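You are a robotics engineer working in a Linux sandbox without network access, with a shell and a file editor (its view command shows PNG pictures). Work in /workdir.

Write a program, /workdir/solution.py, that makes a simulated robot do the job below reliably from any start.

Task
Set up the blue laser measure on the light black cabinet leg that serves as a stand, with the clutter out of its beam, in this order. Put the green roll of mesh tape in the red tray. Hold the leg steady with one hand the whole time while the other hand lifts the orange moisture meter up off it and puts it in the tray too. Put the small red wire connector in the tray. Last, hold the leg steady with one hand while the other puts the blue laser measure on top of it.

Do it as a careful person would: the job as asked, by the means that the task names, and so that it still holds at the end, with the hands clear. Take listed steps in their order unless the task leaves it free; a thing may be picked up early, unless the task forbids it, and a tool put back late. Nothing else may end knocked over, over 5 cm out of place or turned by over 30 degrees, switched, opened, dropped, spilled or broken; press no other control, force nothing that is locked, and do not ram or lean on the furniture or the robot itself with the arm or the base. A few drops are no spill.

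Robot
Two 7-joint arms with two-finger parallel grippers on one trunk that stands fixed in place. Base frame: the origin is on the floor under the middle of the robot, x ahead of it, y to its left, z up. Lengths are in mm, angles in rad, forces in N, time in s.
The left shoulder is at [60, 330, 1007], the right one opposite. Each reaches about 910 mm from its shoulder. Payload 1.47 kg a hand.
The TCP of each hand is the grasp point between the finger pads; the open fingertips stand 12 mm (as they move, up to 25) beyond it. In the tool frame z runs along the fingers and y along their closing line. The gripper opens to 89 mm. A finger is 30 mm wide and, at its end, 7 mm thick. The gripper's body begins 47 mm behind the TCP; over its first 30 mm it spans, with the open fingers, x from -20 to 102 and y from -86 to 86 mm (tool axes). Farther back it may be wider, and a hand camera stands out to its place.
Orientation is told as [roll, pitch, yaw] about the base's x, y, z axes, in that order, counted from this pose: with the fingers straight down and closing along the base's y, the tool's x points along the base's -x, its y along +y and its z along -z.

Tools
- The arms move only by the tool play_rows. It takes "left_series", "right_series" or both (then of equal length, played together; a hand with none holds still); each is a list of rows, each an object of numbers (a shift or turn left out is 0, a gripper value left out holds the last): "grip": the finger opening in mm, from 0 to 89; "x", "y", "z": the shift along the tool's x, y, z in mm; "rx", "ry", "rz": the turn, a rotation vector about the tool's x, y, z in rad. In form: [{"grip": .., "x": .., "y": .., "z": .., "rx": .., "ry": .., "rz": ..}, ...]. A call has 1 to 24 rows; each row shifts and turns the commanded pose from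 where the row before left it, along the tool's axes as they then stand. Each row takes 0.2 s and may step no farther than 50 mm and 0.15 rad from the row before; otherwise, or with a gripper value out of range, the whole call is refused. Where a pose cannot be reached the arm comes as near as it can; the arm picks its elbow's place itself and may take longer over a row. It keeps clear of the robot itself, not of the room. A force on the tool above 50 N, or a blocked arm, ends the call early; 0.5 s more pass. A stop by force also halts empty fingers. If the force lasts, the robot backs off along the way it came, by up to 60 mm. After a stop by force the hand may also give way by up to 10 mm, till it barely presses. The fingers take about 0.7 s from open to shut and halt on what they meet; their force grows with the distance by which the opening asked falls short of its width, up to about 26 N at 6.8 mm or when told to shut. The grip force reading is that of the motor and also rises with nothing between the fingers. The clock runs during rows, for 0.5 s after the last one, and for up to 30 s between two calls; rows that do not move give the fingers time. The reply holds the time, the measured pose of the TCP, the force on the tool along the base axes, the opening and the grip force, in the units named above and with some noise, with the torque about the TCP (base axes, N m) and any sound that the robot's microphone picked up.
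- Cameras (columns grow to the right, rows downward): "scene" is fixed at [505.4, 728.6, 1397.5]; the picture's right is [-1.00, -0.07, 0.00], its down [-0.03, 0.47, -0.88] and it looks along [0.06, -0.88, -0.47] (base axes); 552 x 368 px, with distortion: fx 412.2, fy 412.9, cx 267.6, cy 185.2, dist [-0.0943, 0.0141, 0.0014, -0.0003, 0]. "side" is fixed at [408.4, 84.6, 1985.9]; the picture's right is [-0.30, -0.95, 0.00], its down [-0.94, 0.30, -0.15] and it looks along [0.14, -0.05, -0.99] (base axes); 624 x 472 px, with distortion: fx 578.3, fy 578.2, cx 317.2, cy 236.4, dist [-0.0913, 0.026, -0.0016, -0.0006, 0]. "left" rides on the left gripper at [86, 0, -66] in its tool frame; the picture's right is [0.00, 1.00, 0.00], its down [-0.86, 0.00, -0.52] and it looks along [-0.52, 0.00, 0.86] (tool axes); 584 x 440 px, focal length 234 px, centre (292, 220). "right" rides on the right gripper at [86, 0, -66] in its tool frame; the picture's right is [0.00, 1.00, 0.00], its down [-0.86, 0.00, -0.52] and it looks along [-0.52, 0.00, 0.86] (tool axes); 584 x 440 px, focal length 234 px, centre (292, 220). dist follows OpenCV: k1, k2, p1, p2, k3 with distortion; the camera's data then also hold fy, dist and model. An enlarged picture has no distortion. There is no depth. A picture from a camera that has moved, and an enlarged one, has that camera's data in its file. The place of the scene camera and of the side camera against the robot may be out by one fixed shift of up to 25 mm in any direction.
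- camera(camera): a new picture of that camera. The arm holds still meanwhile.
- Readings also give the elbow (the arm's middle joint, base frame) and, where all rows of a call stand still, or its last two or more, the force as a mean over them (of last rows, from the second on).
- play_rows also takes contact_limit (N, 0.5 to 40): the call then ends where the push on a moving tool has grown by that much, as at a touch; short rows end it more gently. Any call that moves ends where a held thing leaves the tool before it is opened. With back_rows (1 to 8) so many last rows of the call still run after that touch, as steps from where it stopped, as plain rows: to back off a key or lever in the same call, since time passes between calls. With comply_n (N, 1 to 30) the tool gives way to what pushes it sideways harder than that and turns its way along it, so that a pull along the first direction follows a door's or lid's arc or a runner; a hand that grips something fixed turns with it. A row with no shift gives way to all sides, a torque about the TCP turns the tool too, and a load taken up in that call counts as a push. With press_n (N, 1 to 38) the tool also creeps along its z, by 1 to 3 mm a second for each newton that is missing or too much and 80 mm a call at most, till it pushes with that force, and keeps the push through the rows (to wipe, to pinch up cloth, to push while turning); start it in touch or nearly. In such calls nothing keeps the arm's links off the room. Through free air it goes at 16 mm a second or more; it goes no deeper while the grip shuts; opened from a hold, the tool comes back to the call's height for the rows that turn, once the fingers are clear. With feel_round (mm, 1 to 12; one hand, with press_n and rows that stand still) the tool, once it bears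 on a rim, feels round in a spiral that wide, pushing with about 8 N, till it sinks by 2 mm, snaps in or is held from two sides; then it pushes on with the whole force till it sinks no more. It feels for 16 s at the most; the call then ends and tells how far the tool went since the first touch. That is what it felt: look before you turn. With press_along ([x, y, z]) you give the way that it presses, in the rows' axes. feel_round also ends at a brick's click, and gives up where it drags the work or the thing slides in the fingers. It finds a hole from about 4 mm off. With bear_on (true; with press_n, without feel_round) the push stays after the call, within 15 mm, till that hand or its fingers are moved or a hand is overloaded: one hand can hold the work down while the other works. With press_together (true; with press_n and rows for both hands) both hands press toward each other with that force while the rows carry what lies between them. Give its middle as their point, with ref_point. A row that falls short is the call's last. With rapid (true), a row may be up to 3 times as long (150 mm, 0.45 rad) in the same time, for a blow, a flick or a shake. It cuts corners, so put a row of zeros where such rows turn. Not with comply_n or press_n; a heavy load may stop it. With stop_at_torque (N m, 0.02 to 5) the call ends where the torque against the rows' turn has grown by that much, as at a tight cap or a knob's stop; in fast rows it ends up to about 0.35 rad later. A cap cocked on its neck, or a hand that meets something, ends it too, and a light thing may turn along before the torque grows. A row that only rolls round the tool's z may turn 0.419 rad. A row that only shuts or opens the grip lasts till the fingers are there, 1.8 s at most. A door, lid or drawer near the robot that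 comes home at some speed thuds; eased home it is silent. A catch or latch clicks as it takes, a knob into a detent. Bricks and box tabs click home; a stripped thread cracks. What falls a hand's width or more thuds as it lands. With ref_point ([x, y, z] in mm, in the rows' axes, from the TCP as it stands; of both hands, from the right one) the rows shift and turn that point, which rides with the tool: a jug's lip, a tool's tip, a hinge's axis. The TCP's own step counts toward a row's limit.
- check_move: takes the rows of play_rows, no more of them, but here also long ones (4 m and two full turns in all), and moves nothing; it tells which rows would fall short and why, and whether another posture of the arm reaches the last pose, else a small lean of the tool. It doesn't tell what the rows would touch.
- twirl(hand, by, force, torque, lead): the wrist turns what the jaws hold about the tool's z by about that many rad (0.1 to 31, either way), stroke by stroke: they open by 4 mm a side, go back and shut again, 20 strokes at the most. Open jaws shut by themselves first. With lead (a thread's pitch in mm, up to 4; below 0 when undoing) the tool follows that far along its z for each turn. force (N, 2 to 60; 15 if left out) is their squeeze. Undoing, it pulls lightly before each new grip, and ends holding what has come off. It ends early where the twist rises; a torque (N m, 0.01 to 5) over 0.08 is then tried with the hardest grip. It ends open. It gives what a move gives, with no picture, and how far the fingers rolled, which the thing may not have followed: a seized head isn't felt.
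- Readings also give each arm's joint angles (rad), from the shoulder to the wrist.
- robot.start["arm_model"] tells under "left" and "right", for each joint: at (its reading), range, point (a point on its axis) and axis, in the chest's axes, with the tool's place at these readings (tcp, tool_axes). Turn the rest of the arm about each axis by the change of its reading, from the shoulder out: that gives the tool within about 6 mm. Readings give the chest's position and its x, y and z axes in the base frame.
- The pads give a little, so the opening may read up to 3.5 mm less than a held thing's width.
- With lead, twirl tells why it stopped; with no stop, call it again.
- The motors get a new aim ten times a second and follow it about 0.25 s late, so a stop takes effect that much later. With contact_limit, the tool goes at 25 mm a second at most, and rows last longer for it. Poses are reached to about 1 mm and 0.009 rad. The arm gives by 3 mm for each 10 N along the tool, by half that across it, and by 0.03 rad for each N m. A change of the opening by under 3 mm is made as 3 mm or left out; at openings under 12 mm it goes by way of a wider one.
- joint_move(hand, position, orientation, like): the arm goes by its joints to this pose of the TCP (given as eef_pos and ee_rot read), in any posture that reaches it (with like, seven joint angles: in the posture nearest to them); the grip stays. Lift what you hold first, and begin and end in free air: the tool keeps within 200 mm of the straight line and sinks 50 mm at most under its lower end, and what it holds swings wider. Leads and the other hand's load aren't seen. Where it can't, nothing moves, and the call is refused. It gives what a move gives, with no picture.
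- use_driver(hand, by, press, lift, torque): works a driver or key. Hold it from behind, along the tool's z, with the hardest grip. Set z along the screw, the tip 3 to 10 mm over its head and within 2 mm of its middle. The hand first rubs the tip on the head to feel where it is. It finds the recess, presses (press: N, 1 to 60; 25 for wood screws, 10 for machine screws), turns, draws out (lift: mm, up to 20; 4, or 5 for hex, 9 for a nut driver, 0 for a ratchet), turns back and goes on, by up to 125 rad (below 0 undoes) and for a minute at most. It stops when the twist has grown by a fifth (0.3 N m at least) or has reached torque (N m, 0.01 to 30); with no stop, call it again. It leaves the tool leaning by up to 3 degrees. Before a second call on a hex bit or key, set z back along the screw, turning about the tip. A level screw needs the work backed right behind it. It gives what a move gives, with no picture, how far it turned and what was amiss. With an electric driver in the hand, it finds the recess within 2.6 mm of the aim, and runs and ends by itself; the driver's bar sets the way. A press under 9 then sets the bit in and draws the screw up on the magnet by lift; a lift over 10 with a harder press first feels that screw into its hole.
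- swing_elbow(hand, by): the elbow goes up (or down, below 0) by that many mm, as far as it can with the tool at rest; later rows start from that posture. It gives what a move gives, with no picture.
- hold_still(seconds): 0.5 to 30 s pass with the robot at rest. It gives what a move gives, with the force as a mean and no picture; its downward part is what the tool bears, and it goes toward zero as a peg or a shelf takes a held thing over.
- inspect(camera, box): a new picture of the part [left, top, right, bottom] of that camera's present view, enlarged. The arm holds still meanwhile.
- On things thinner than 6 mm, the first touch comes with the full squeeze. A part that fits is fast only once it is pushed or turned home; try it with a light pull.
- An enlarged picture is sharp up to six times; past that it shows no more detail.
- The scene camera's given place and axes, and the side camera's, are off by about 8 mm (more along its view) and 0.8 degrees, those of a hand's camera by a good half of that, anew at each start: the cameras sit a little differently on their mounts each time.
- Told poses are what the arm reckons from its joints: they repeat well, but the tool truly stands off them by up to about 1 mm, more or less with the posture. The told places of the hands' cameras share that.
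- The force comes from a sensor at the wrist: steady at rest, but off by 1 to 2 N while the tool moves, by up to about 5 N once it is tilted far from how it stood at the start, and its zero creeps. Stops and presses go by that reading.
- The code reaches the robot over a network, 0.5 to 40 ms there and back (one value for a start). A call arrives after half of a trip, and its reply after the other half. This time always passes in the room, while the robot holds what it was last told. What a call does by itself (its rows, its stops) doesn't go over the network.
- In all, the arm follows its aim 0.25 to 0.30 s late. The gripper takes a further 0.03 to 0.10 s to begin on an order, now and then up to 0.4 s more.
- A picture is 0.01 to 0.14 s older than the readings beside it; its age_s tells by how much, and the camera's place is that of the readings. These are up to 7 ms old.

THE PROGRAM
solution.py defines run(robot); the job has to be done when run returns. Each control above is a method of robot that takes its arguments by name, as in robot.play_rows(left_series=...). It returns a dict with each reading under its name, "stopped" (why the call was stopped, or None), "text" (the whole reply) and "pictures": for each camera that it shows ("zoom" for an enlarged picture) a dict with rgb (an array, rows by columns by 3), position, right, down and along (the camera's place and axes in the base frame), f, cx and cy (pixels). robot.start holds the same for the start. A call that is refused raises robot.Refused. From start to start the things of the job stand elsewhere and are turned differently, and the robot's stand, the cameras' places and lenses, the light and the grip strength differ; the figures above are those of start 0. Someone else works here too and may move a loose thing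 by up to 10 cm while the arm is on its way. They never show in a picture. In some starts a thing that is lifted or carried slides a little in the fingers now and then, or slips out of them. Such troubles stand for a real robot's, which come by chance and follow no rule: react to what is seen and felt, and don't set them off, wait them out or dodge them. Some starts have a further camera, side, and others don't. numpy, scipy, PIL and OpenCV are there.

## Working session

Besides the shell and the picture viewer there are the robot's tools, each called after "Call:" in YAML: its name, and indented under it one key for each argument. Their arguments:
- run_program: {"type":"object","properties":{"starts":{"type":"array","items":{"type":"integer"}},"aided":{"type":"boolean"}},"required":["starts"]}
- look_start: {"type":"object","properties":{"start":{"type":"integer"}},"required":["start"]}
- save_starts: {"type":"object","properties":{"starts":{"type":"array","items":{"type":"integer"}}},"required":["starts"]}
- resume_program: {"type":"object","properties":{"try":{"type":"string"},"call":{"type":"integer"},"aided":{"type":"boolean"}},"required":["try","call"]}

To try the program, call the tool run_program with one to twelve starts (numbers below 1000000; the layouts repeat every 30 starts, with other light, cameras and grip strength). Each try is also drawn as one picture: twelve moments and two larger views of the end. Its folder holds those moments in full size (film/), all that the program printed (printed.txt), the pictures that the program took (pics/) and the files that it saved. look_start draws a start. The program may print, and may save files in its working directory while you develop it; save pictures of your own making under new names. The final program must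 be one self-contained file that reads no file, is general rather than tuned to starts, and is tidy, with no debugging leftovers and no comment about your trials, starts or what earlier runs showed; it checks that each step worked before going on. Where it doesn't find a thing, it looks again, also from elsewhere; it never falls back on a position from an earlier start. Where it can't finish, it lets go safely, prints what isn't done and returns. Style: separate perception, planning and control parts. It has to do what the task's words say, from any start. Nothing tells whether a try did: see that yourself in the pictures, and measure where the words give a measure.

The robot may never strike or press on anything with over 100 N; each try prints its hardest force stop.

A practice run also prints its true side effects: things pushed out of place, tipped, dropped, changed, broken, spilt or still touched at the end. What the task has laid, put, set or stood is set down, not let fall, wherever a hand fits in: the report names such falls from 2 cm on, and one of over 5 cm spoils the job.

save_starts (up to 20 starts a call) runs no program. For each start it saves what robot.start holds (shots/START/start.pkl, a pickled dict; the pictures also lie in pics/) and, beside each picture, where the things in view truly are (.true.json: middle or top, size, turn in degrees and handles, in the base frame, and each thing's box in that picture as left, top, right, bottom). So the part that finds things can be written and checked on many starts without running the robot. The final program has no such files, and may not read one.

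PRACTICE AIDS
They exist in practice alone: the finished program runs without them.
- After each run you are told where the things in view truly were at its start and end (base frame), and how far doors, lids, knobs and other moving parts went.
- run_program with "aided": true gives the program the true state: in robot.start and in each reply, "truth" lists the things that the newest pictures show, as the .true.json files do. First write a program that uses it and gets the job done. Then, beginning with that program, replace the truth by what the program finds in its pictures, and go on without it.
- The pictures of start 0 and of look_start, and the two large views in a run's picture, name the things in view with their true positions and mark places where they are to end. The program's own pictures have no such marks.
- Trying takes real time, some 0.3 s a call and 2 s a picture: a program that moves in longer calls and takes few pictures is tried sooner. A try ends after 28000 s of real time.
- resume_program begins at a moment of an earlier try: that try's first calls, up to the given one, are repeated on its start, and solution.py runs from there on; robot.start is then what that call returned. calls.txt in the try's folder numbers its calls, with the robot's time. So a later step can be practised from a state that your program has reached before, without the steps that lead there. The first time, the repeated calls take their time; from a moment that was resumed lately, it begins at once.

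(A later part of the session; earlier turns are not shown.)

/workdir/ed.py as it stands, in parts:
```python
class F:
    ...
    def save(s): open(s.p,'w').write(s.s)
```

View /workdir/runs/041_start176/film.png

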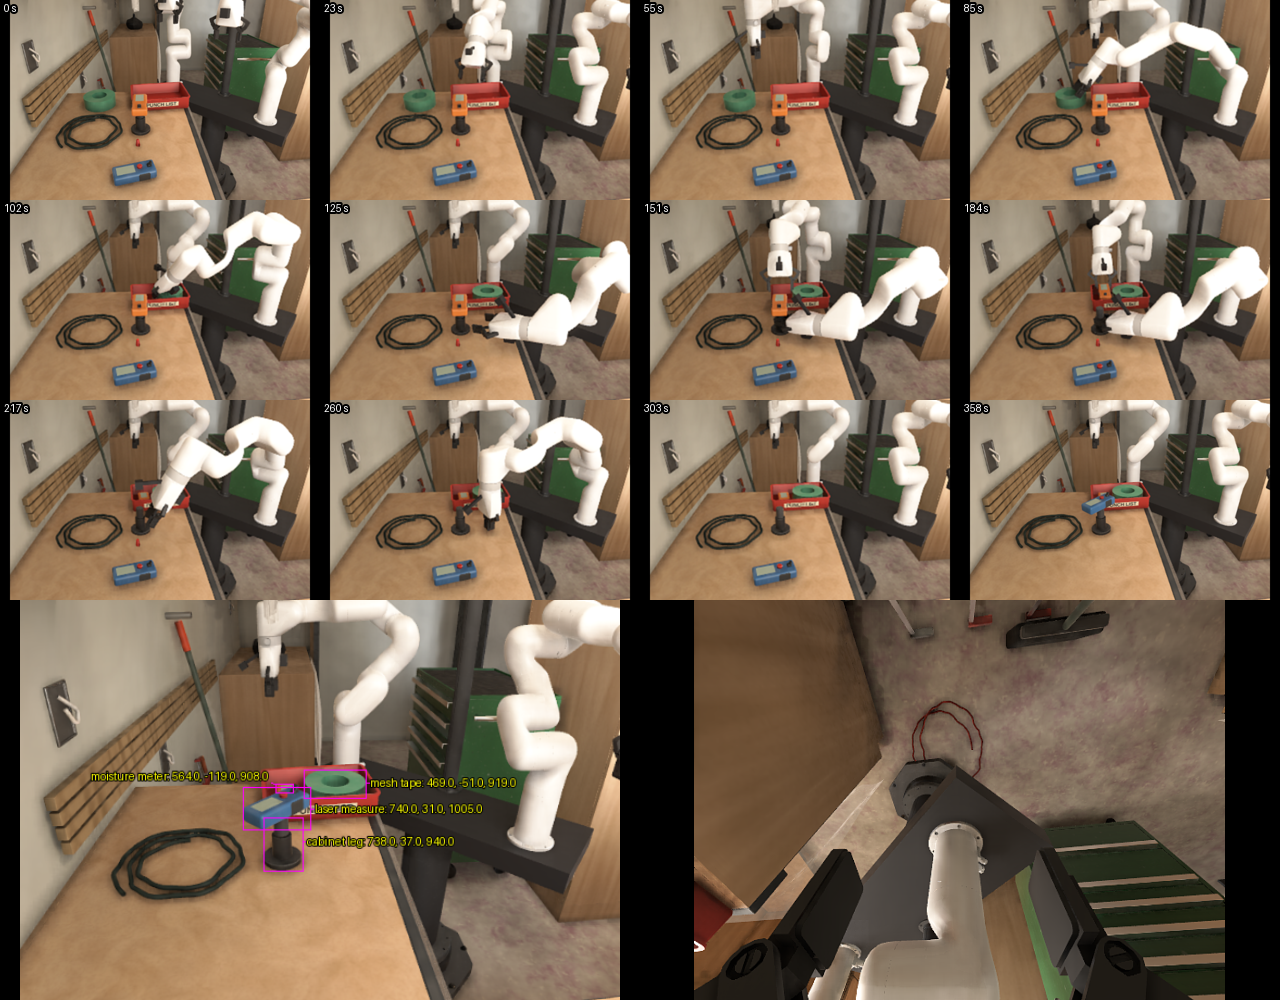

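```bash
cd /workdir && sed -n 2290,2620p solution.py
```

```text
    def __init__(self, driver, lookout):
        self.driver, self.lookout, self.room = driver, lookout, lookout.room
        self.hold = None
        self.trails = {hand: [] for hand in HANDS}

    def space(self, hand):
        return Workspace(self.lookout.now(), hand)

    def free(self):
        return [hand for hand in HANDS if not (self.hold and self.hold.hand == hand)]

    def travel(self, hand, joints):
        """Move an empty hand through free air; tells whether there was a way."""
        space = self.space(hand)
        if apart(self.driver.tool(hand), space.arm.tool(joints))[0] < 5 and np.allclose(
                space.joints, joints, atol=0.15):
            return True
        stops = plan_travel(space, space.joints, joints, space.gap)
        for stop in stops or ():
            self.trails[hand] = []
            stopped = self.driver.swing(hand, space.arm, stop)
            if stopped:
                raise Setback(f"the {hand} arm was stopped: {stopped}")
        return stops is not None

    def park(self, *hands):
        for hand in hands:
            home = home_joints(self.room.arms[hand], hand)
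            if not self.travel(hand, home):
                self.back_out(hand)
            if self.travel(hand, home):
                self.driver.set_gap(hand, OPEN)

    def view(self, hand, point, unlike=(), slant=0.0):
        """Bring a hand's camera to a view of a point; gives its azimuth, or None."""
        views = [view for view in plan_views(self.space(hand), point, slant)
                 if all(abs(wrap(view.azimuth - azimuth)) > 0.9 for azimuth in unlike)]
        for view in views[:4]:
            if self.travel(hand, view.joints):
                self.driver.set_gap(hand, OPEN)
                return view.azimuth
        return None

    def follow(self, hand, waypoints, **options):
        for waypoint in waypoints:
            stopped = self.driver.glide(hand, waypoint, **options)
            stopped = stopped or self.driver.is_leaning(hand) and "its arm touched something"
            distance, angle = apart(self.driver.tool(hand), waypoint)
            if stopped or distance > 6 or angle > 0.06:
                raise Setback(f"the {hand} hand was stopped: {stopped or 'it fell short'}")

    def back_out(self, hand):
        """Take an empty hand out from among the things."""
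        space = self.space(hand)
        way = plan_way_out(space, space.joints, space.gap, 80)
        trail, self.trails[hand] = self.trails[hand], []
        if way is None:
            for waypoint in plan_escape(space, trail[::-1]):
                self.driver.glide(hand, waypoint, step=5, contact_limit=8)
        else:
            for waypoint in way.waypoints:
                self.driver.glide(hand, waypoint, step=12)

    def watch(self, hand, thing, planned):
        """Check by the hand's camera that all stands as planned; gives the thing's small shift."""
        lookout, poses = self.lookout, self.room.poses
        for _ in range(2):
            lookout.observe([lookout.shoot(hand)])
            moved = [one for one, pose in planned.items()
                     if displacement(one, pose, poses[one]) > (8 if one is thing else 14)]
            moved += [thing] * (thing in lookout.lost)
            if not moved:
                if thing.round:
                    return shift(*(poses[thing] - planned[thing])[:3, 3])
                return poses[thing] @ invert(planned[thing])
            self.driver.pause(0.6)
        raise Moved(f"the {moved[0].name} is not where it was")

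    def approach(self, grasp, way_in, thing, planned):
        """Bring the fingers to a thing, following it with the camera on the way."""
        hand, driver = grasp.hand, self.driver
        driver.set_gap(hand, grasp.opening)
        if not self.travel(hand, way_in.path[-1]):
            raise Setback(f"there is no way to the {thing.name}")
        way = way_in.waypoints[::-1] + [grasp.tool]
        if apart(*way[-2:])[0] > 50:
            way.insert(-1, blend(*way[-2:], 0.5))
        for waypoint in way[1:]:
            moved = self.watch(hand, thing, planned)
            self.trails[hand].append(driver.tool(hand))
            self.follow(hand, [moved @ waypoint], step=8, contact_limit=5)
        moved = self.watch(hand, thing, planned)
        if apart(moved @ grasp.tool, driver.tool(hand))[0] > 2:
            self.follow(hand, [moved @ grasp.tool], step=3, contact_limit=5)
        return moved

    def take_hold(self, hold, planned):
        moved = self.approach(hold, hold.way_in, LEG, planned)
        hold.way_out.tools = moved @ hold.way_out.tools
        gap = self.driver.squeeze(hold.hand, hold.width)
        if abs(gap - hold.width) > 9:
            self.driver.let_go(hold.hand, hold.opening)
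            raise Setback("the fingers missed the leg")
        self.hold = hold

    def release_hold(self):
        hold, self.hold = self.hold, None
        if hold:
            self.driver.let_go(hold.hand, hold.opening)
            self.back_out(hold.hand)
            self.lookout.observe([self.lookout.shoot(hold.hand)])
            self.park(hold.hand)

    def pick(self, plan, thing, planned):
        grasp, hand = plan.grasp, plan.grasp.hand
        self.approach(grasp, plan.way_in, thing, planned)
        # On a device this is the full force, yet the fingers can't shut on its keys if it slips.
        aim = 0 if thing.round else grasp.width - 14
        gap = self.driver.squeeze(hand, grasp.width, aim)
        if not -8 < gap - grasp.width < (8 if thing.round else 3):
            self.driver.let_go(hand, grasp.opening)
            self.lookout.lost.add(thing)
            self.lookout.fallen.update({thing} & {CONNECTOR})
            raise Setback(f"the fingers missed the {thing.name}")
        self.lookout.load = SimpleNamespace(hand=hand, thing=thing, held=grasp.held, width=gap,
                                            aim=aim, origin=self.room.poses.pop(thing))
        self.trails[hand] = []
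        off = self.driver.tool(hand) @ invert(grasp.tool)
        try:
            self.convey([off @ pose for pose in plan.lift.waypoints], step=5, contact_limit=15)
        except Setback:
            if not (plan.lift.roofed and self.lookout.load):
                raise
            self.work_loose()

    def work_loose(self):
        """Draw a load that is wedged by the wall toward the bench's front, rocking it."""
        load, driver, front = self.lookout.load, self.driver, -self.room.bench[:3, 1]
        start = driver.tool(load.hand)
        for stroke in range(30):
            tool = driver.tool(load.hand)
            if (tool - start)[:3, 3] @ front > 20:
                return
            pivot = shift(*((tool @ load.held)[:3, 3] - 0.9 * load.thing.radius * front))
            angles = 0.12 * (-1) ** stroke * np.sin(np.arange(1, 7) * np.pi / 6)
            driver.press_through(load.hand, [pivot @ turn(z=angle) @ invert(pivot) @ tool
                                             for angle in angles], front, min(35, 26 + 2 * stroke))
            self.check_grip()
        self.put_down_here()
        raise Setback(f"the {load.thing.name} is stuck")

    def convey(self, waypoints, **options):
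        """Move the loaded hand, and check that the load is still in it."""
        try:
            self.follow(self.lookout.load.hand, waypoints, **options)
        finally:
            self.check_grip()

    def check_grip(self):
        load = self.lookout.load
        if self.driver.gap(load.hand) < (load.width + load.aim) / 2:
            self.lookout.lose_load()
            raise Setback(f"the {load.thing.name} slipped out of the fingers")

    def look_past_load(self):
        shot = self.lookout.shoot(self.lookout.load.hand)
        self.lookout.weigh_up_load(shot)
        self.lookout.observe([shot])

    def choose_delivery(self, places):
        """A way for the load to one of these places, with as much room as can be had."""
        load, room = self.lookout.load, self.lookout.now()
        wary = room.wary().steadied() if self.hold else room.wary()
        for model, tries, thorough in ((wary, 4, False), (room, 6, False), (room, 12, True)):
            space = Workspace(model, load.hand)
            delivery = plan_delivery(space, space.joints, load.thing, load.held, space.gap, places,
                                     tries, thorough)
            if delivery:
                break
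        return delivery

    def carry_along(self, waypoints):
        """Carry the load through waypoints while it stays as it is held; tells whether it does."""
        load = self.lookout.load
        held = load.held
        for waypoint in waypoints:
            start = self.driver.tool(load.hand)
            try:
                self.convey([waypoint])
            except Setback:
                if self.lookout.load:
                    self.convey([start], step=12)
                raise
            self.look_past_load()
            if displacement(load.thing, held, load.held) > 7:
                return False
        return True

    def bring_over(self, targets):
        """Carry the load to just over a target, as often as it takes; gives the delivery."""
        load, driver, poses = self.lookout.load, self.driver, self.room.poses
        hand, thing = load.hand, load.thing
        self.look_past_load()
        for _ in range(6):
            held, planned = load.held, dict(poses)
            delivery = self.choose_delivery(
                targets(self.room, thing, resting_attitude(thing, driver.tool(hand) @ held)))
            if delivery is None:
                break
            if self.carry_along(delivery.carry.waypoints[:-1]) and all(
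                    displacement(one, pose, poses[one]) < 4 for one, pose in planned.items()
                    if length((pose - delivery.target)[:2, 3]) < one.radius + 150):
                delivery.tool = delivery.tool @ held @ invert(load.held)
                return delivery
        raise Setback(f"there is no way to set the {thing.name} down")

    def deliver(self, targets):
        """Set the load down on a target by touch, let go and back out."""
        load, driver = self.lookout.load, self.driver
        hand, thing = load.hand, load.thing
        delivery = self.bring_over(targets)
        down = delivery.tool
        over = shift(z=driver.tool(hand)[2, 3] - down[2, 3]) @ down
        self.convey([over], step=8)
        touched = (driver.glide(hand, shift(z=6) @ down, step=5, contact_limit=3.5)
                   or driver.glide(hand, shift(z=0 if delivery.short else -5) @ down, step=1.5,
                                   contact_limit=2.5))
        self.check_grip()
        if touched and driver.tool(hand)[2, 3] - down[2, 3] > 12:
            self.convey([over], step=8)
            raise Setback(f"the {thing.name} met something on the way down")
        driver.let_go(hand, delivery.opening)
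        self.lookout.load = None
        self.lookout.expect(thing, delivery.target)
        off = shift(*(driver.tool(hand) - delivery.way_out.tools[0])[:3, 3])
        self.follow(hand, [off @ waypoint for waypoint in delivery.way_out.waypoints], step=12)

    def put_aside(self):
        """Set the load down on the free bench, or failing that, where it is."""
        load = self.lookout.load
        try:
            self.deliver(lambda room, thing, attitude: bench_targets(
                Workspace(room.imagined({thing: load.origin}), load.hand), thing, attitude))
        except Setback:
            if self.lookout.load:
                self.put_down_here()
            raise

    def put_down_here(self):
        """Lower the load till something bears it, and let go."""
        load, driver = self.lookout.load, self.driver
        tool = driver.tool(load.hand)
        drop = load.thing.foot(tool @ load.held) - BENCH_TOP + 3
        driver.glide(load.hand, shift(z=-drop) @ tool, step=4, contact_limit=3)
        driver.let_go(load.hand, load.width + 14)
        self.lookout.lose_load()
        self.back_out(load.hand)

    def drag(self, plan, thing, planned):
        """Slide a thing over the bench with the fingertips on its top."""
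        hand, driver = plan.touch.hand, self.driver
        above = self.approach(plan.touch, plan.way_in, thing, planned) @ plan.touch.tool
        if not driver.glide(hand, shift(z=-14) @ above, step=1.5, contact_limit=3):
            raise Setback(f"the fingertips missed the {thing.name}")
        start = driver.tool(hand)
        driver.press_through(hand, subdivided([start, plan.slide @ start], 7, 1)[1:], -UP, 4)
        self.trails[hand] = []
        slide = shift(*(driver.tool(hand) - start)[:2, 3])
        self.lookout.expect(thing, slide @ self.room.poses[thing])
        driver.glide(hand, shift(z=9) @ driver.tool(hand), step=4)
        self.back_out(hand)


# A plan that costs more than fair is worth bringing the thing nearer first.
STEPS = (SimpleNamespace(thing=TAPE, goal=TRAY, steadied=False, fair=5.0),
         SimpleNamespace(thing=METER, goal=TRAY, steadied=True, fair=6.5),
         SimpleNamespace(thing=CONNECTOR, goal=TRAY, steadied=False, fair=5.5),
         SimpleNamespace(thing=LASER, goal=LEG, steadied=True, fair=4.5))


def described(step):
    return f"put the {step.thing.name} {'in' if step.goal is TRAY else 'on'} the {step.goal.name}"


class Job:
    """The steps of the job, and what is done when one goes wrong."""

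    ATTEMPTS = 15

    def __init__(self, robot):
        self.driver = Driver(robot)
        self.lookout = Lookout(self.driver)
        self.hands = Hands(self.driver, self.lookout)
        self.room = self.lookout.room
        self.tape_ends = (-1, 1)
        self.leg_place = None

    def find_bearings(self):
        """Find the bench from where the hands start, turning their cameras about if need be."""
        driver, lookout = self.driver, self.lookout
        shots = [lookout.shoot(*pair) for pair in driver.readings["pictures"].items()]
        lookout.take_stock(shots)
        for spin in (turn(y=0.4), turn(z=0.7), turn(z=-1.4)):
            if self.room.bench is not None:
                break
            for hand in HANDS:
                driver.glide(hand, driver.tool(hand) @ spin)
                shots.append(lookout.shoot(hand))
            lookout.take_stock(shots)
        if self.room.bench is None:
            raise Unfinished("the bench can't be found")

    def survey(self):
        """Look over the bench with each hand's camera from two sides."""
        room, lookout, hands = self.room, self.lookout, self.hands
        middle = carry(room.bench, np.array([[-270.0, 190, 30]]))[0]
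        hands.park(*HANDS)
        shots = lookout.shoot_fixed()
        for hand in HANDS:
            azimuths = []
            for _ in range(2):
                azimuth = hands.view(hand, middle, azimuths)
                if azimuth is not None:
                    azimuths.append(azimuth)
                    shots.append(lookout.shoot(hand))
            hands.park(hand)
        lookout.take_stock(shots)
        close = [shot for shot in shots if shot.camera in HANDS] or shots
        lookout.observe(close)
        if not lookout.spot(CONNECTOR, close):
```

```bash
cd /workdir && sed -n 80,112p runs/041_start176/calls.txt | cut -c1-170; ls runs/041_start176/pics | sed -n 1,200p | tr '\n' ' ' | cut -c1-2500; python - <<'E'
from PIL import Image
import glob
fs=[f'runs/041_start176/pics/{n}_right.png' for n in ('093','096','098','100','107')]
import os
fs=[f for f in fs if os.path.exists(f)]
ims=[Image.open(f) for f in fs]
W,H=ims[0].size
m=Image.new('RGB',(W*3,H*2))
for i,im in enumerate(ims): m.paste(im,((i%3)*W,(i//3)*H))
m.save('/workdir/pics/mm176.png')
print(fs)
E
```

```text
80 142.4 s camera
81 144.9 s play_rows
82 144.9 s camera
83 146.1 s hold_still
84 146.2 s camera
85 147.4 s hold_still
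86 150.7 s play_rows
87 151.9 s joint_move
88 153.9 s joint_move
89 154.9 s play_rows
90 154.9 s camera
91 154.9 s camera
92 158.3 s play_rows
93 161.0 s joint_move
94 162.9 s joint_move
95 162.9 s camera
96 165.5 s play_rows
97 165.5 s camera
98 168.4 s play_rows
99 168.4 s camera
100 169.5 s play_rows
101 172.8 s play_rows
102 174.7 s play_rows
103 174.7 s camera
104 175.3 s camera
105 177.3 s play_rows
106 177.4 s camera
107 179.4 s play_rows
108 179.4 s camera
109 180.4 s camera
110 181.8 s play_rows
111 181.8 s camera
112 183.2 s play_rows
000_left.json 000_left.png 000_right.json 000_right.png 000_scene.json 000_scene.png 000_side.json 000_side.png 005_scene.json 005_scene.png 006_side.json 006_side.png 008_left.json 008_left.png 010_left.json 010_left.png 017_right.json 017_right.png 020_right.json 020_right.png 025_scene.json 025_scene.png 026_side.json 026_side.png 031_right.json 031_right.png 033_right.json 033_right.png 038_right.json 038_right.png 039_right.json 039_right.png 041_scene.json 041_scene.png 042_side.json 042_side.png 047_left.json 047_left.png 050_left.json 050_left.png 052_left.json 052_left.png 056_left.json 056_left.png 058_left.json 058_left.png 061_left.json 061_left.png 063_left.json 063_left.png 071_left.json 071_left.png 074_scene.json 074_scene.png 075_side.json 075_side.png 079_left.json 079_left.png 082_left.json 082_left.png 084_left.json 084_left.png 086_left.json 086_left.png 093_right.json 093_right.png 096_right.json 096_right.png 098_right.json 098_right.png 100_right.json 100_right.png 107_scene.json 107_scene.png 108_side.json 108_side.png 112_right.json 112_right.png 115_right.json 115_right.png 117_right.json 117_right.png 122_right.json 122_right.png 123_right.json 123_right.png 125_right.json 125_right.png 127_right.json 127_right.png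 128_right.json 128_right.png 130_right.json 130_right.png 132_right.json 132_right.png 139_right.json 139_right.png 145_left.json 145_left.png 148_scene.json 148_scene.png 149_side.json 149_side.png 153_left.json 153_left.png 155_left.json 155_left.png 157_left.json 157_left.png 160_left.json 160_left.png 162_left.json 162_left.png 165_left.json 165_left.png 167_left.json 167_left.png 176_left.json 176_left.png 178_scene.json 178_scene.png 179_side.json 179_side.png 182_left.json 182_left.png 184_left.json 184_left.png 186_left.json 186_left.png 190_left.json 190_left.png 192_left.json 192_left.png 194_left.json 194_left.png 196_left.json 196_left.png 197_left.json 197_left.png 199_left.json 199_left.png 201_left.json 201_left.png 202_left.json 202_left.png 204_left.json 204_left.png 207_left.json 207_left.png 213_left.json 213_left.png 217_scene.json 217_scene.png 218_side.json 218_side.png 222_right.json 222_right.png 224_right.json 224_right.png 226_right.json 226_right.png 228_right.json 228_right.png 233_left.json 233_left.png 235_left.json 235_left.png 237_left.json 237_left.png 240_left.json 240_left.png 242_left.json 242_left.png 244_left.json 244_left.png 246_left.json 246_left.png 253_left.json 253_left.png 
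['runs/041_start176/pics/093_right.png', 'runs/041_start176/pics/096_right.png', 'runs/041_start176/pics/098_right.png', 'runs/041_start176/pics/100_right.png']
```

View /workdir/pics/mm176.png

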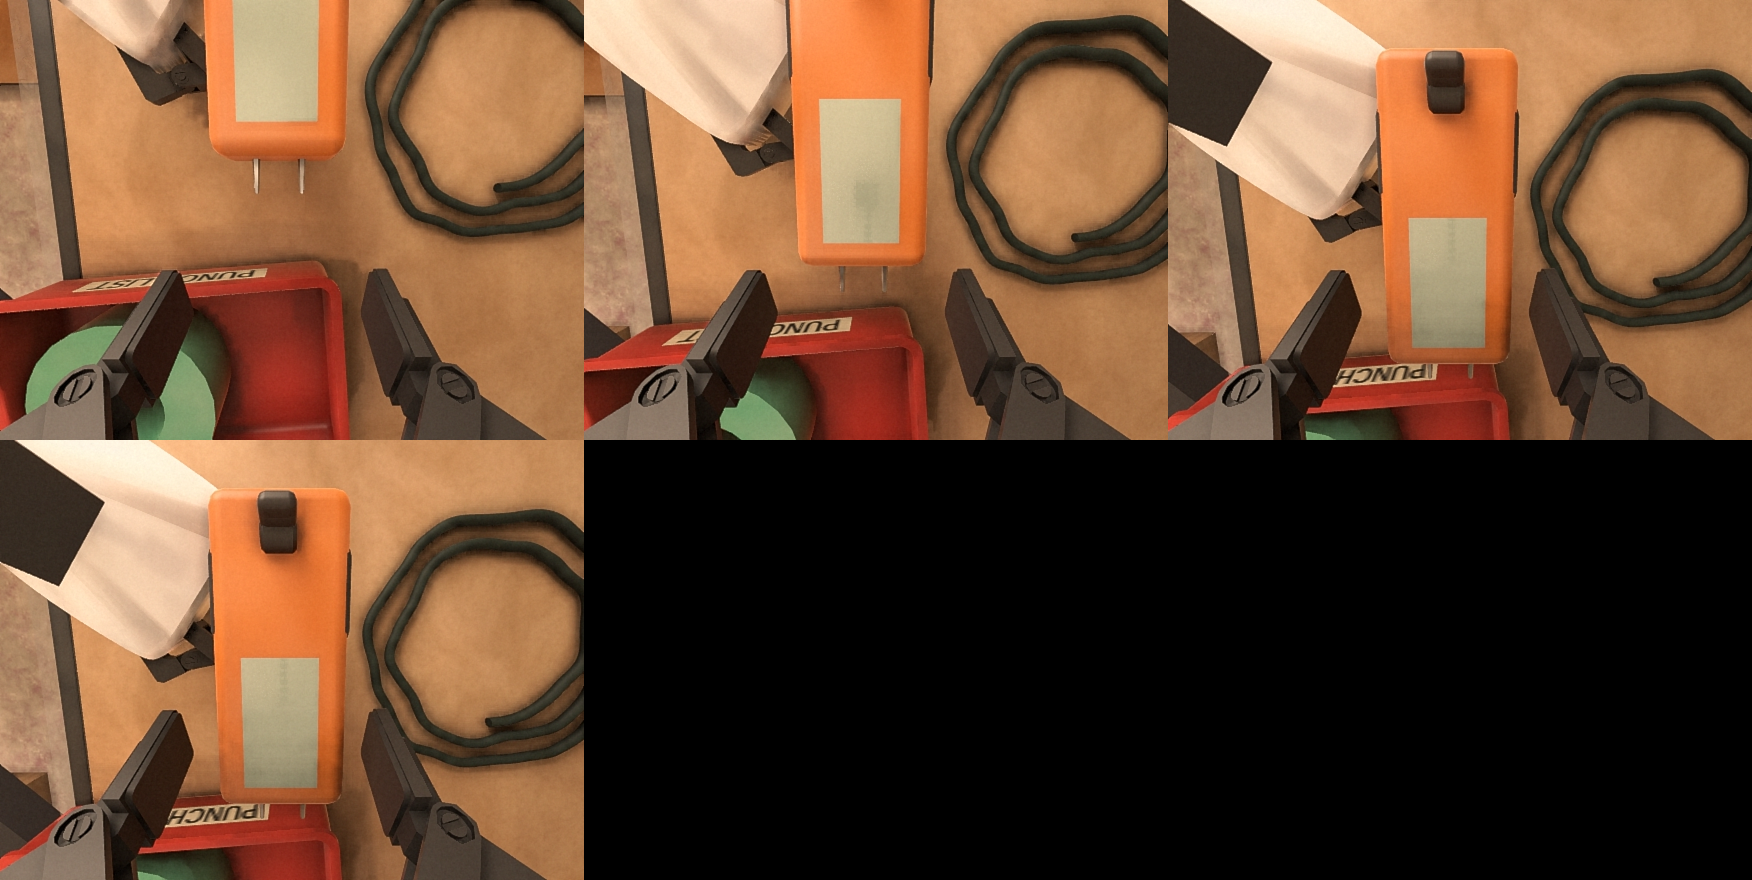

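Call:
run_program:
  starts: [186,187,188,189,190,191,193,194,195]
  aided: false

```text
start 186: the program ran to its end; ended at 281 s after 161 calls; force stops 0; side effects: none; picture: runs/042_start186/film.png
truly, at the start (base frame, mm): mesh tape middle [639.0, -326.0, 915.0], turned -60.0 degrees; punch list tray top [441.0, -88.0, 894.0], turned -45.0 degrees; cabinet leg middle [618.0, 89.0, 940.0], turned -135.0 degrees; moisture meter middle [613.0, 84.0, 1004.0], turned -135.0 degrees; wire connector middle [651.0, -54.0, 903.0], turned 46.0 degrees; laser measure middle [783.0, 282.0, 905.0], turned -2.0 degrees; moisture meter power switch middle [653.0, 125.0, 1025.0], turned to -0.0 degrees (shut 0.0, open 50.0); punch list tray middle [441.0, -88.0, 920.0], turned -45.0 degrees
truly, at the end (base frame, mm): mesh tape middle [405.0, -59.0, 919.0], turned -3.0 degrees; punch list tray top [441.0, -88.0, 894.0], turned -45.0 degrees; cabinet leg middle [619.0, 89.0, 940.0], turned -135.0 degrees; moisture meter middle [491.0, -148.0, 908.0], turned -143.0 degrees; wire connector middle [405.0, -64.0, 907.0], turned 0.0 degrees; laser measure middle [619.0, 89.0, 1005.0], turned 50.0 degrees
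truly, parts that move: moisture meter power switch turns from 0 (shut) to 50 (open) degrees: -0 at the start, -0 to -0 on the way, -0 at the end; laser measure power switch turns from 0 (shut) to 50 (open) degrees: 0 at the start, 0 to 0 on the way, -0 at the end; laser measure measure key slides from 0 (shut) to 4 (open) mm: -0 at the start, -0 to -0 on the way, -0 at the end
All four steps are done.

start 187: the program ran to its end; ended at 360 s after 195 calls; force stops 0; side effects: none; picture: runs/042_start187/film.png
truly, at the start (base frame, mm): mesh tape middle [700.0, -366.0, 915.0], turned 177.0 degrees; punch list tray top [487.0, -134.0, 894.0], turned -45.0 degrees; cabinet leg middle [664.0, 43.0, 940.0], turned -135.0 degrees; moisture meter middle [659.0, 38.0, 1004.0], turned -135.0 degrees; wire connector middle [550.0, 6.0, 903.0], turned -112.0 degrees; laser measure middle [926.0, 299.0, 905.0], turned -76.0 degrees; moisture meter power switch middle [699.0, 79.0, 1025.0], turned to -0.0 degrees (shut 0.0, open 50.0); punch list tray middle [487.0, -134.0, 920.0], turned -45.0 degrees
truly, at the end (base frame, mm): mesh tape middle [460.0, -99.0, 919.0], turned -134.0 degrees; punch list tray top [487.0, -134.0, 894.0], turned -45.0 degrees; cabinet leg middle [664.0, 42.0, 940.0], turned -133.0 degrees; moisture meter middle [537.0, -183.0, 908.0], turned -135.0 degrees; wire connector middle [465.0, -98.0, 907.0], turned -138.0 degrees; laser measure middle [665.0, 44.0, 1005.0], turned 80.0 degrees
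truly, parts that move: moisture meter power switch turns from 0 (shut) to 50 (open) degrees: -0 at the start, -0 to -0 on the way, -0 at the end; laser measure measure key slides from 0 (shut) to 4 (open) mm: -0 at the start, -0 to -0 on the way, -0 at the end; laser measure power switch turns from 0 (shut) to 50 (open) degrees: 0 at the start, 0 to 0 on the way, -0 at the end
Trying again to put the laser measure on the cabinet leg: the laser measure is not where it was
All four steps are done.

start 188: the program ran to its end; ended at 328 s after 181 calls; force stops 0; side effects: none; picture: runs/042_start188/film.png
truly, at the start (base frame, mm): mesh tape middle [670.0, -272.0, 915.0], turned -14.0 degrees; punch list tray top [499.0, -38.0, 894.0], turned -141.0 degrees; cabinet leg middle [648.0, 130.0, 940.0], turned -135.0 degrees; moisture meter middle [643.0, 124.0, 1004.0], turned -135.0 degrees; wire connector middle [732.0, 53.0, 903.0], turned 23.0 degrees; laser measure middle [894.0, 198.0, 905.0], turned -156.0 degrees; punch list tray middle [499.0, -38.0, 920.0], turned -141.0 degrees; moisture meter power switch middle [684.0, 165.0, 1025.0], turned to -0.0 degrees (shut 0.0, open 50.0)
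truly, at the end (base frame, mm): mesh tape middle [467.0, -69.0, 919.0], turned -43.0 degrees; punch list tray top [499.0, -38.0, 894.0], turned -141.0 degrees; cabinet leg middle [649.0, 129.0, 940.0], turned -135.0 degrees; moisture meter middle [562.0, 11.0, 908.0], turned -59.0 degrees; wire connector middle [466.0, -67.0, 907.0], turned 22.0 degrees; laser measure middle [650.0, 129.0, 1005.0], turned -140.0 degrees
truly, parts that move: moisture meter power switch turns from 0 (shut) to 50 (open) degrees: -0 at the start, -0 to -0 on the way, -0 at the end; laser measure measure key slides from 0 (shut) to 4 (open) mm: -0 at the start, -0 to -0 on the way, -0 at the end; laser measure power switch turns from 0 (shut) to 50 (open) degrees: 0 at the start, 0 to 0 on the way, -0 at the end
All four steps are done.

start 189: the program ran to its end; ended at 239 s after 158 calls; force stops 0; side effects: none; picture: runs/042_start189/film.png
truly, at the start (base frame, mm): mesh tape middle [666.0, -288.0, 915.0], turned -48.0 degrees; punch list tray top [443.0, -89.0, 894.0], turned -45.0 degrees; cabinet leg middle [619.0, 88.0, 940.0], turned -135.0 degrees; moisture meter middle [614.0, 83.0, 1004.0], turned -135.0 degrees; wire connector middle [571.0, -49.0, 903.0], turned -135.0 degrees; laser measure middle [875.0, 270.0, 905.0], turned -159.0 degrees; punch list tray middle [443.0, -89.0, 920.0], turned -45.0 degrees; moisture meter power switch middle [655.0, 123.0, 1025.0], turned to -0.0 degrees (shut 0.0, open 50.0)
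truly, at the end (base frame, mm): mesh tape middle [413.0, -54.0, 919.0], turned -39.0 degrees; punch list tray top [443.0, -89.0, 894.0], turned -45.0 degrees; cabinet leg middle [619.0, 90.0, 940.0], turned -128.0 degrees; moisture meter middle [496.0, -146.0, 908.0], turned -143.0 degrees; wire connector middle [416.0, -55.0, 907.0], turned -125.0 degrees; laser measure middle [620.0, 86.0, 1005.0], turned -160.0 degrees
truly, parts that move: moisture meter power switch turns from 0 (shut) to 50 (open) degrees: -0 at the start, -0 to -0 on the way, -0 at the end; laser measure measure key slides from 0 (shut) to 4 (open) mm: -0 at the start, -0 to -0 on the way, -0 at the end; laser measure power switch turns from 0 (shut) to 50 (open) degrees: 0 at the start, 0 to 0 on the way, -0 at the end
All four steps are done.

start 190: the program ran to its end; ended at 333 s after 195 calls; force stops 0; side effects: none; picture: runs/042_start190/film.png
truly, at the start (base frame, mm): mesh tape middle [677.0, -316.0, 915.0], turned -106.0 degrees; punch list tray top [513.0, -88.0, 894.0], turned -45.0 degrees; cabinet leg middle [689.0, 89.0, 940.0], turned -135.0 degrees; moisture meter middle [684.0, 83.0, 1004.0], turned -135.0 degrees; wire connector middle [670.0, -39.0, 903.0], turned 175.0 degrees; laser measure middle [899.0, 226.0, 905.0], turned -123.0 degrees; punch list tray middle [513.0, -88.0, 920.0], turned -45.0 degrees; moisture meter power switch middle [725.0, 124.0, 1025.0], turned to -0.0 degrees (shut 0.0, open 50.0)
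truly, at the end (base frame, mm): mesh tape middle [477.0, -60.0, 919.0], turned -81.0 degrees; cabinet leg middle [690.0, 87.0, 940.0], turned -134.0 degrees; moisture meter middle [568.0, -146.0, 908.0], turned -143.0 degrees; wire connector middle [475.0, -64.0, 907.0], turned 113.0 degrees; laser measure middle [691.0, 89.0, 1005.0], turned 80.0 degrees
truly, parts that move: moisture meter power switch turns from 0 (shut) to 50 (open) degrees: -0 at the start, -0 to -0 on the way, -0 at the end; laser measure measure key slides from 0 (shut) to 4 (open) mm: -0 at the start, -0 to -0 on the way, -0 at the end; laser measure power switch turns from 0 (shut) to 50 (open) degrees: 0 at the start, 0 to 0 on the way, -0 at the end
All four steps are done.

start 191: the program ran to its end; ended at 273 s after 169 calls; force stops 0; side effects: none; picture: runs/042_start191/film.png
truly, at the start (base frame, mm): mesh tape middle [626.0, -228.0, 915.0], turned -28.0 degrees; punch list tray top [401.0, -83.0, 894.0], turned -135.0 degrees; cabinet leg middle [670.0, 37.0, 940.0], turned -135.0 degrees; moisture meter middle [665.0, 32.0, 1004.0], turned -135.0 degrees; wire connector middle [613.0, 141.0, 903.0], turned 160.0 degrees; laser measure middle [832.0, 236.0, 905.0], turned -143.0 degrees; punch list tray middle [401.0, -83.0, 920.0], turned -135.0 degrees; moisture meter power switch middle [706.0, 72.0, 1025.0], turned to -0.0 degrees (shut 0.0, open 50.0)
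truly, at the end (base frame, mm): mesh tape middle [371.0, -112.0, 919.0], turned -12.0 degrees; cabinet leg middle [671.0, 37.0, 940.0], turned -135.0 degrees; moisture meter middle [454.0, -30.0, 908.0], turned 134.0 degrees; wire connector middle [374.0, -110.0, 907.0], turned 164.0 degrees; laser measure middle [673.0, 36.0, 1005.0], turned 170.0 degrees
truly, parts that move: moisture meter power switch turns from 0 (shut) to 50 (open) degrees: -0 at the start, -0 to -0 on the way, -0 at the end; laser measure measure key slides from 0 (shut) to 4 (open) mm: -0 at the start, -0 to -0 on the way, -0 at the end; laser measure power switch turns from 0 (shut) to 50 (open) degrees: 0 at the start, 0 to 0 on the way, -0 at the end
All four steps are done.

start 193: the program ran to its end; ended at 289 s after 162 calls; force stops 0; side effects: none; picture: runs/042_start193/film.png
truly, at the start (base frame, mm): mesh tape middle [643.0, -305.0, 915.0], turned -38.0 degrees; punch list tray top [425.0, -166.0, 894.0], turned -44.0 degrees; cabinet leg middle [619.0, 17.0, 940.0], turned -135.0 degrees; moisture meter middle [614.0, 12.0, 1004.0], turned -135.0 degrees; wire connector middle [508.0, 37.0, 903.0], turned 146.0 degrees; laser measure middle [746.0, 122.0, 905.0], turned 123.0 degrees; punch list tray middle [425.0, -166.0, 920.0], turned -44.0 degrees; moisture meter power switch middle [655.0, 52.0, 1025.0], turned to -0.0 degrees (shut 0.0, open 50.0)
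truly, at the end (base frame, mm): mesh tape middle [452.0, -200.0, 919.0], turned -11.0 degrees; punch list tray top [425.0, -166.0, 894.0], turned -44.0 degrees; cabinet leg middle [619.0, 17.0, 940.0], turned -135.0 degrees; moisture meter middle [366.0, -122.0, 908.0], turned -134.0 degrees; wire connector middle [453.0, -203.0, 907.0], turned 123.0 degrees; laser measure middle [619.0, 17.0, 1005.0], turned -160.0 degrees; punch list tray middle [425.0, -166.0, 920.0], turned -44.0 degrees
truly, parts that move: moisture meter power switch turns from 0 (shut) to 50 (open) degrees: -0 at the start, -0 to -0 on the way, -0 at the end; laser measure measure key slides from 0 (shut) to 4 (open) mm: -0 at the start, -0 to -0 on the way, -0 at the end; laser measure power switch turns from 0 (shut) to 50 (open) degrees: 0 at the start, 0 to 0 on the way, -0 at the end
All four steps are done.

start 194: the program ran to its end; ended at 281 s after 173 calls; force stops 0; side effects: none; picture: runs/042_start194/film.png
truly, at the start (base frame, mm): mesh tape middle [724.0, -411.0, 916.0], turned 48.0 degrees; punch list tray top [489.0, -160.0, 894.0], turned 45.0 degrees; cabinet leg middle [663.0, 45.0, 940.0], turned -135.0 degrees; moisture meter middle [657.0, 39.0, 1004.0], turned -135.0 degrees; wire connector middle [623.0, -57.0, 903.0], turned 176.0 degrees; laser measure middle [692.0, 204.0, 905.0], turned -48.0 degrees
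truly, at the end (base frame, mm): mesh tape middle [460.0, -196.0, 919.0], turned 58.0 degrees; punch list tray top [489.0, -160.0, 894.0], turned 45.0 degrees; cabinet leg middle [663.0, 44.0, 940.0], turned -131.0 degrees; moisture meter middle [542.0, -105.0, 908.0], turned 143.0 degrees; wire connector middle [461.0, -197.0, 907.0], turned -135.0 degrees; laser measure middle [661.0, 46.0, 1005.0], turned -100.0 degrees
truly, parts that move: moisture meter power switch turns from 0 (shut) to 50 (open) degrees: -0 at the start, -0 to -0 on the way, -0 at the end; laser measure power switch turns from 0 (shut) to 50 (open) degrees: 0 at the start, 0 to 0 on the way, -0 at the end; laser measure measure key slides from 0 (shut) to 4 (open) mm: -0 at the start, -0 to -0 on the way, -0 at the end
All four steps are done.

start 195: the program ran to its end; ended at 262 s after 163 calls; force stops 0; side effects: none; picture: runs/042_start195/film.png
truly, at the start (base frame, mm): mesh tape middle [695.0, -315.0, 915.0], turned 177.0 degrees; punch list tray top [502.0, -107.0, 894.0], turned -42.0 degrees; cabinet leg middle [657.0, 50.0, 940.0], turned -135.0 degrees; moisture meter middle [652.0, 45.0, 1004.0], turned -135.0 degrees; wire connector middle [753.0, 91.0, 903.0], turned -141.0 degrees; laser measure middle [821.0, 217.0, 905.0], turned 128.0 degrees; moisture meter power switch middle [692.0, 86.0, 1025.0], turned to -0.0 degrees (shut 0.0, open 50.0); punch list tray middle [502.0, -107.0, 920.0], turned -42.0 degrees
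truly, at the end (base frame, mm): mesh tape middle [539.0, -134.0, 919.0], turned 175.0 degrees; cabinet leg middle [656.0, 50.0, 940.0], turned -135.0 degrees; moisture meter middle [445.0, -57.0, 908.0], turned -124.0 degrees; wire connector middle [539.0, -138.0, 907.0], turned 138.0 degrees; laser measure middle [656.0, 50.0, 1005.0], turned 80.0 degrees
truly, parts that move: moisture meter power switch turns from 0 (shut) to 50 (open) degrees: -0 at the start, -0 to -0 on the way, -0 at the end; laser measure measure key slides from 0 (shut) to 4 (open) mm: -0 at the start, -0 to -0 on the way, -0 at the end; laser measure power switch turns from 0 (shut) to 50 (open) degrees: 0 at the start, 0 to 0 on the way, -0 at the end
All four steps are done.
```

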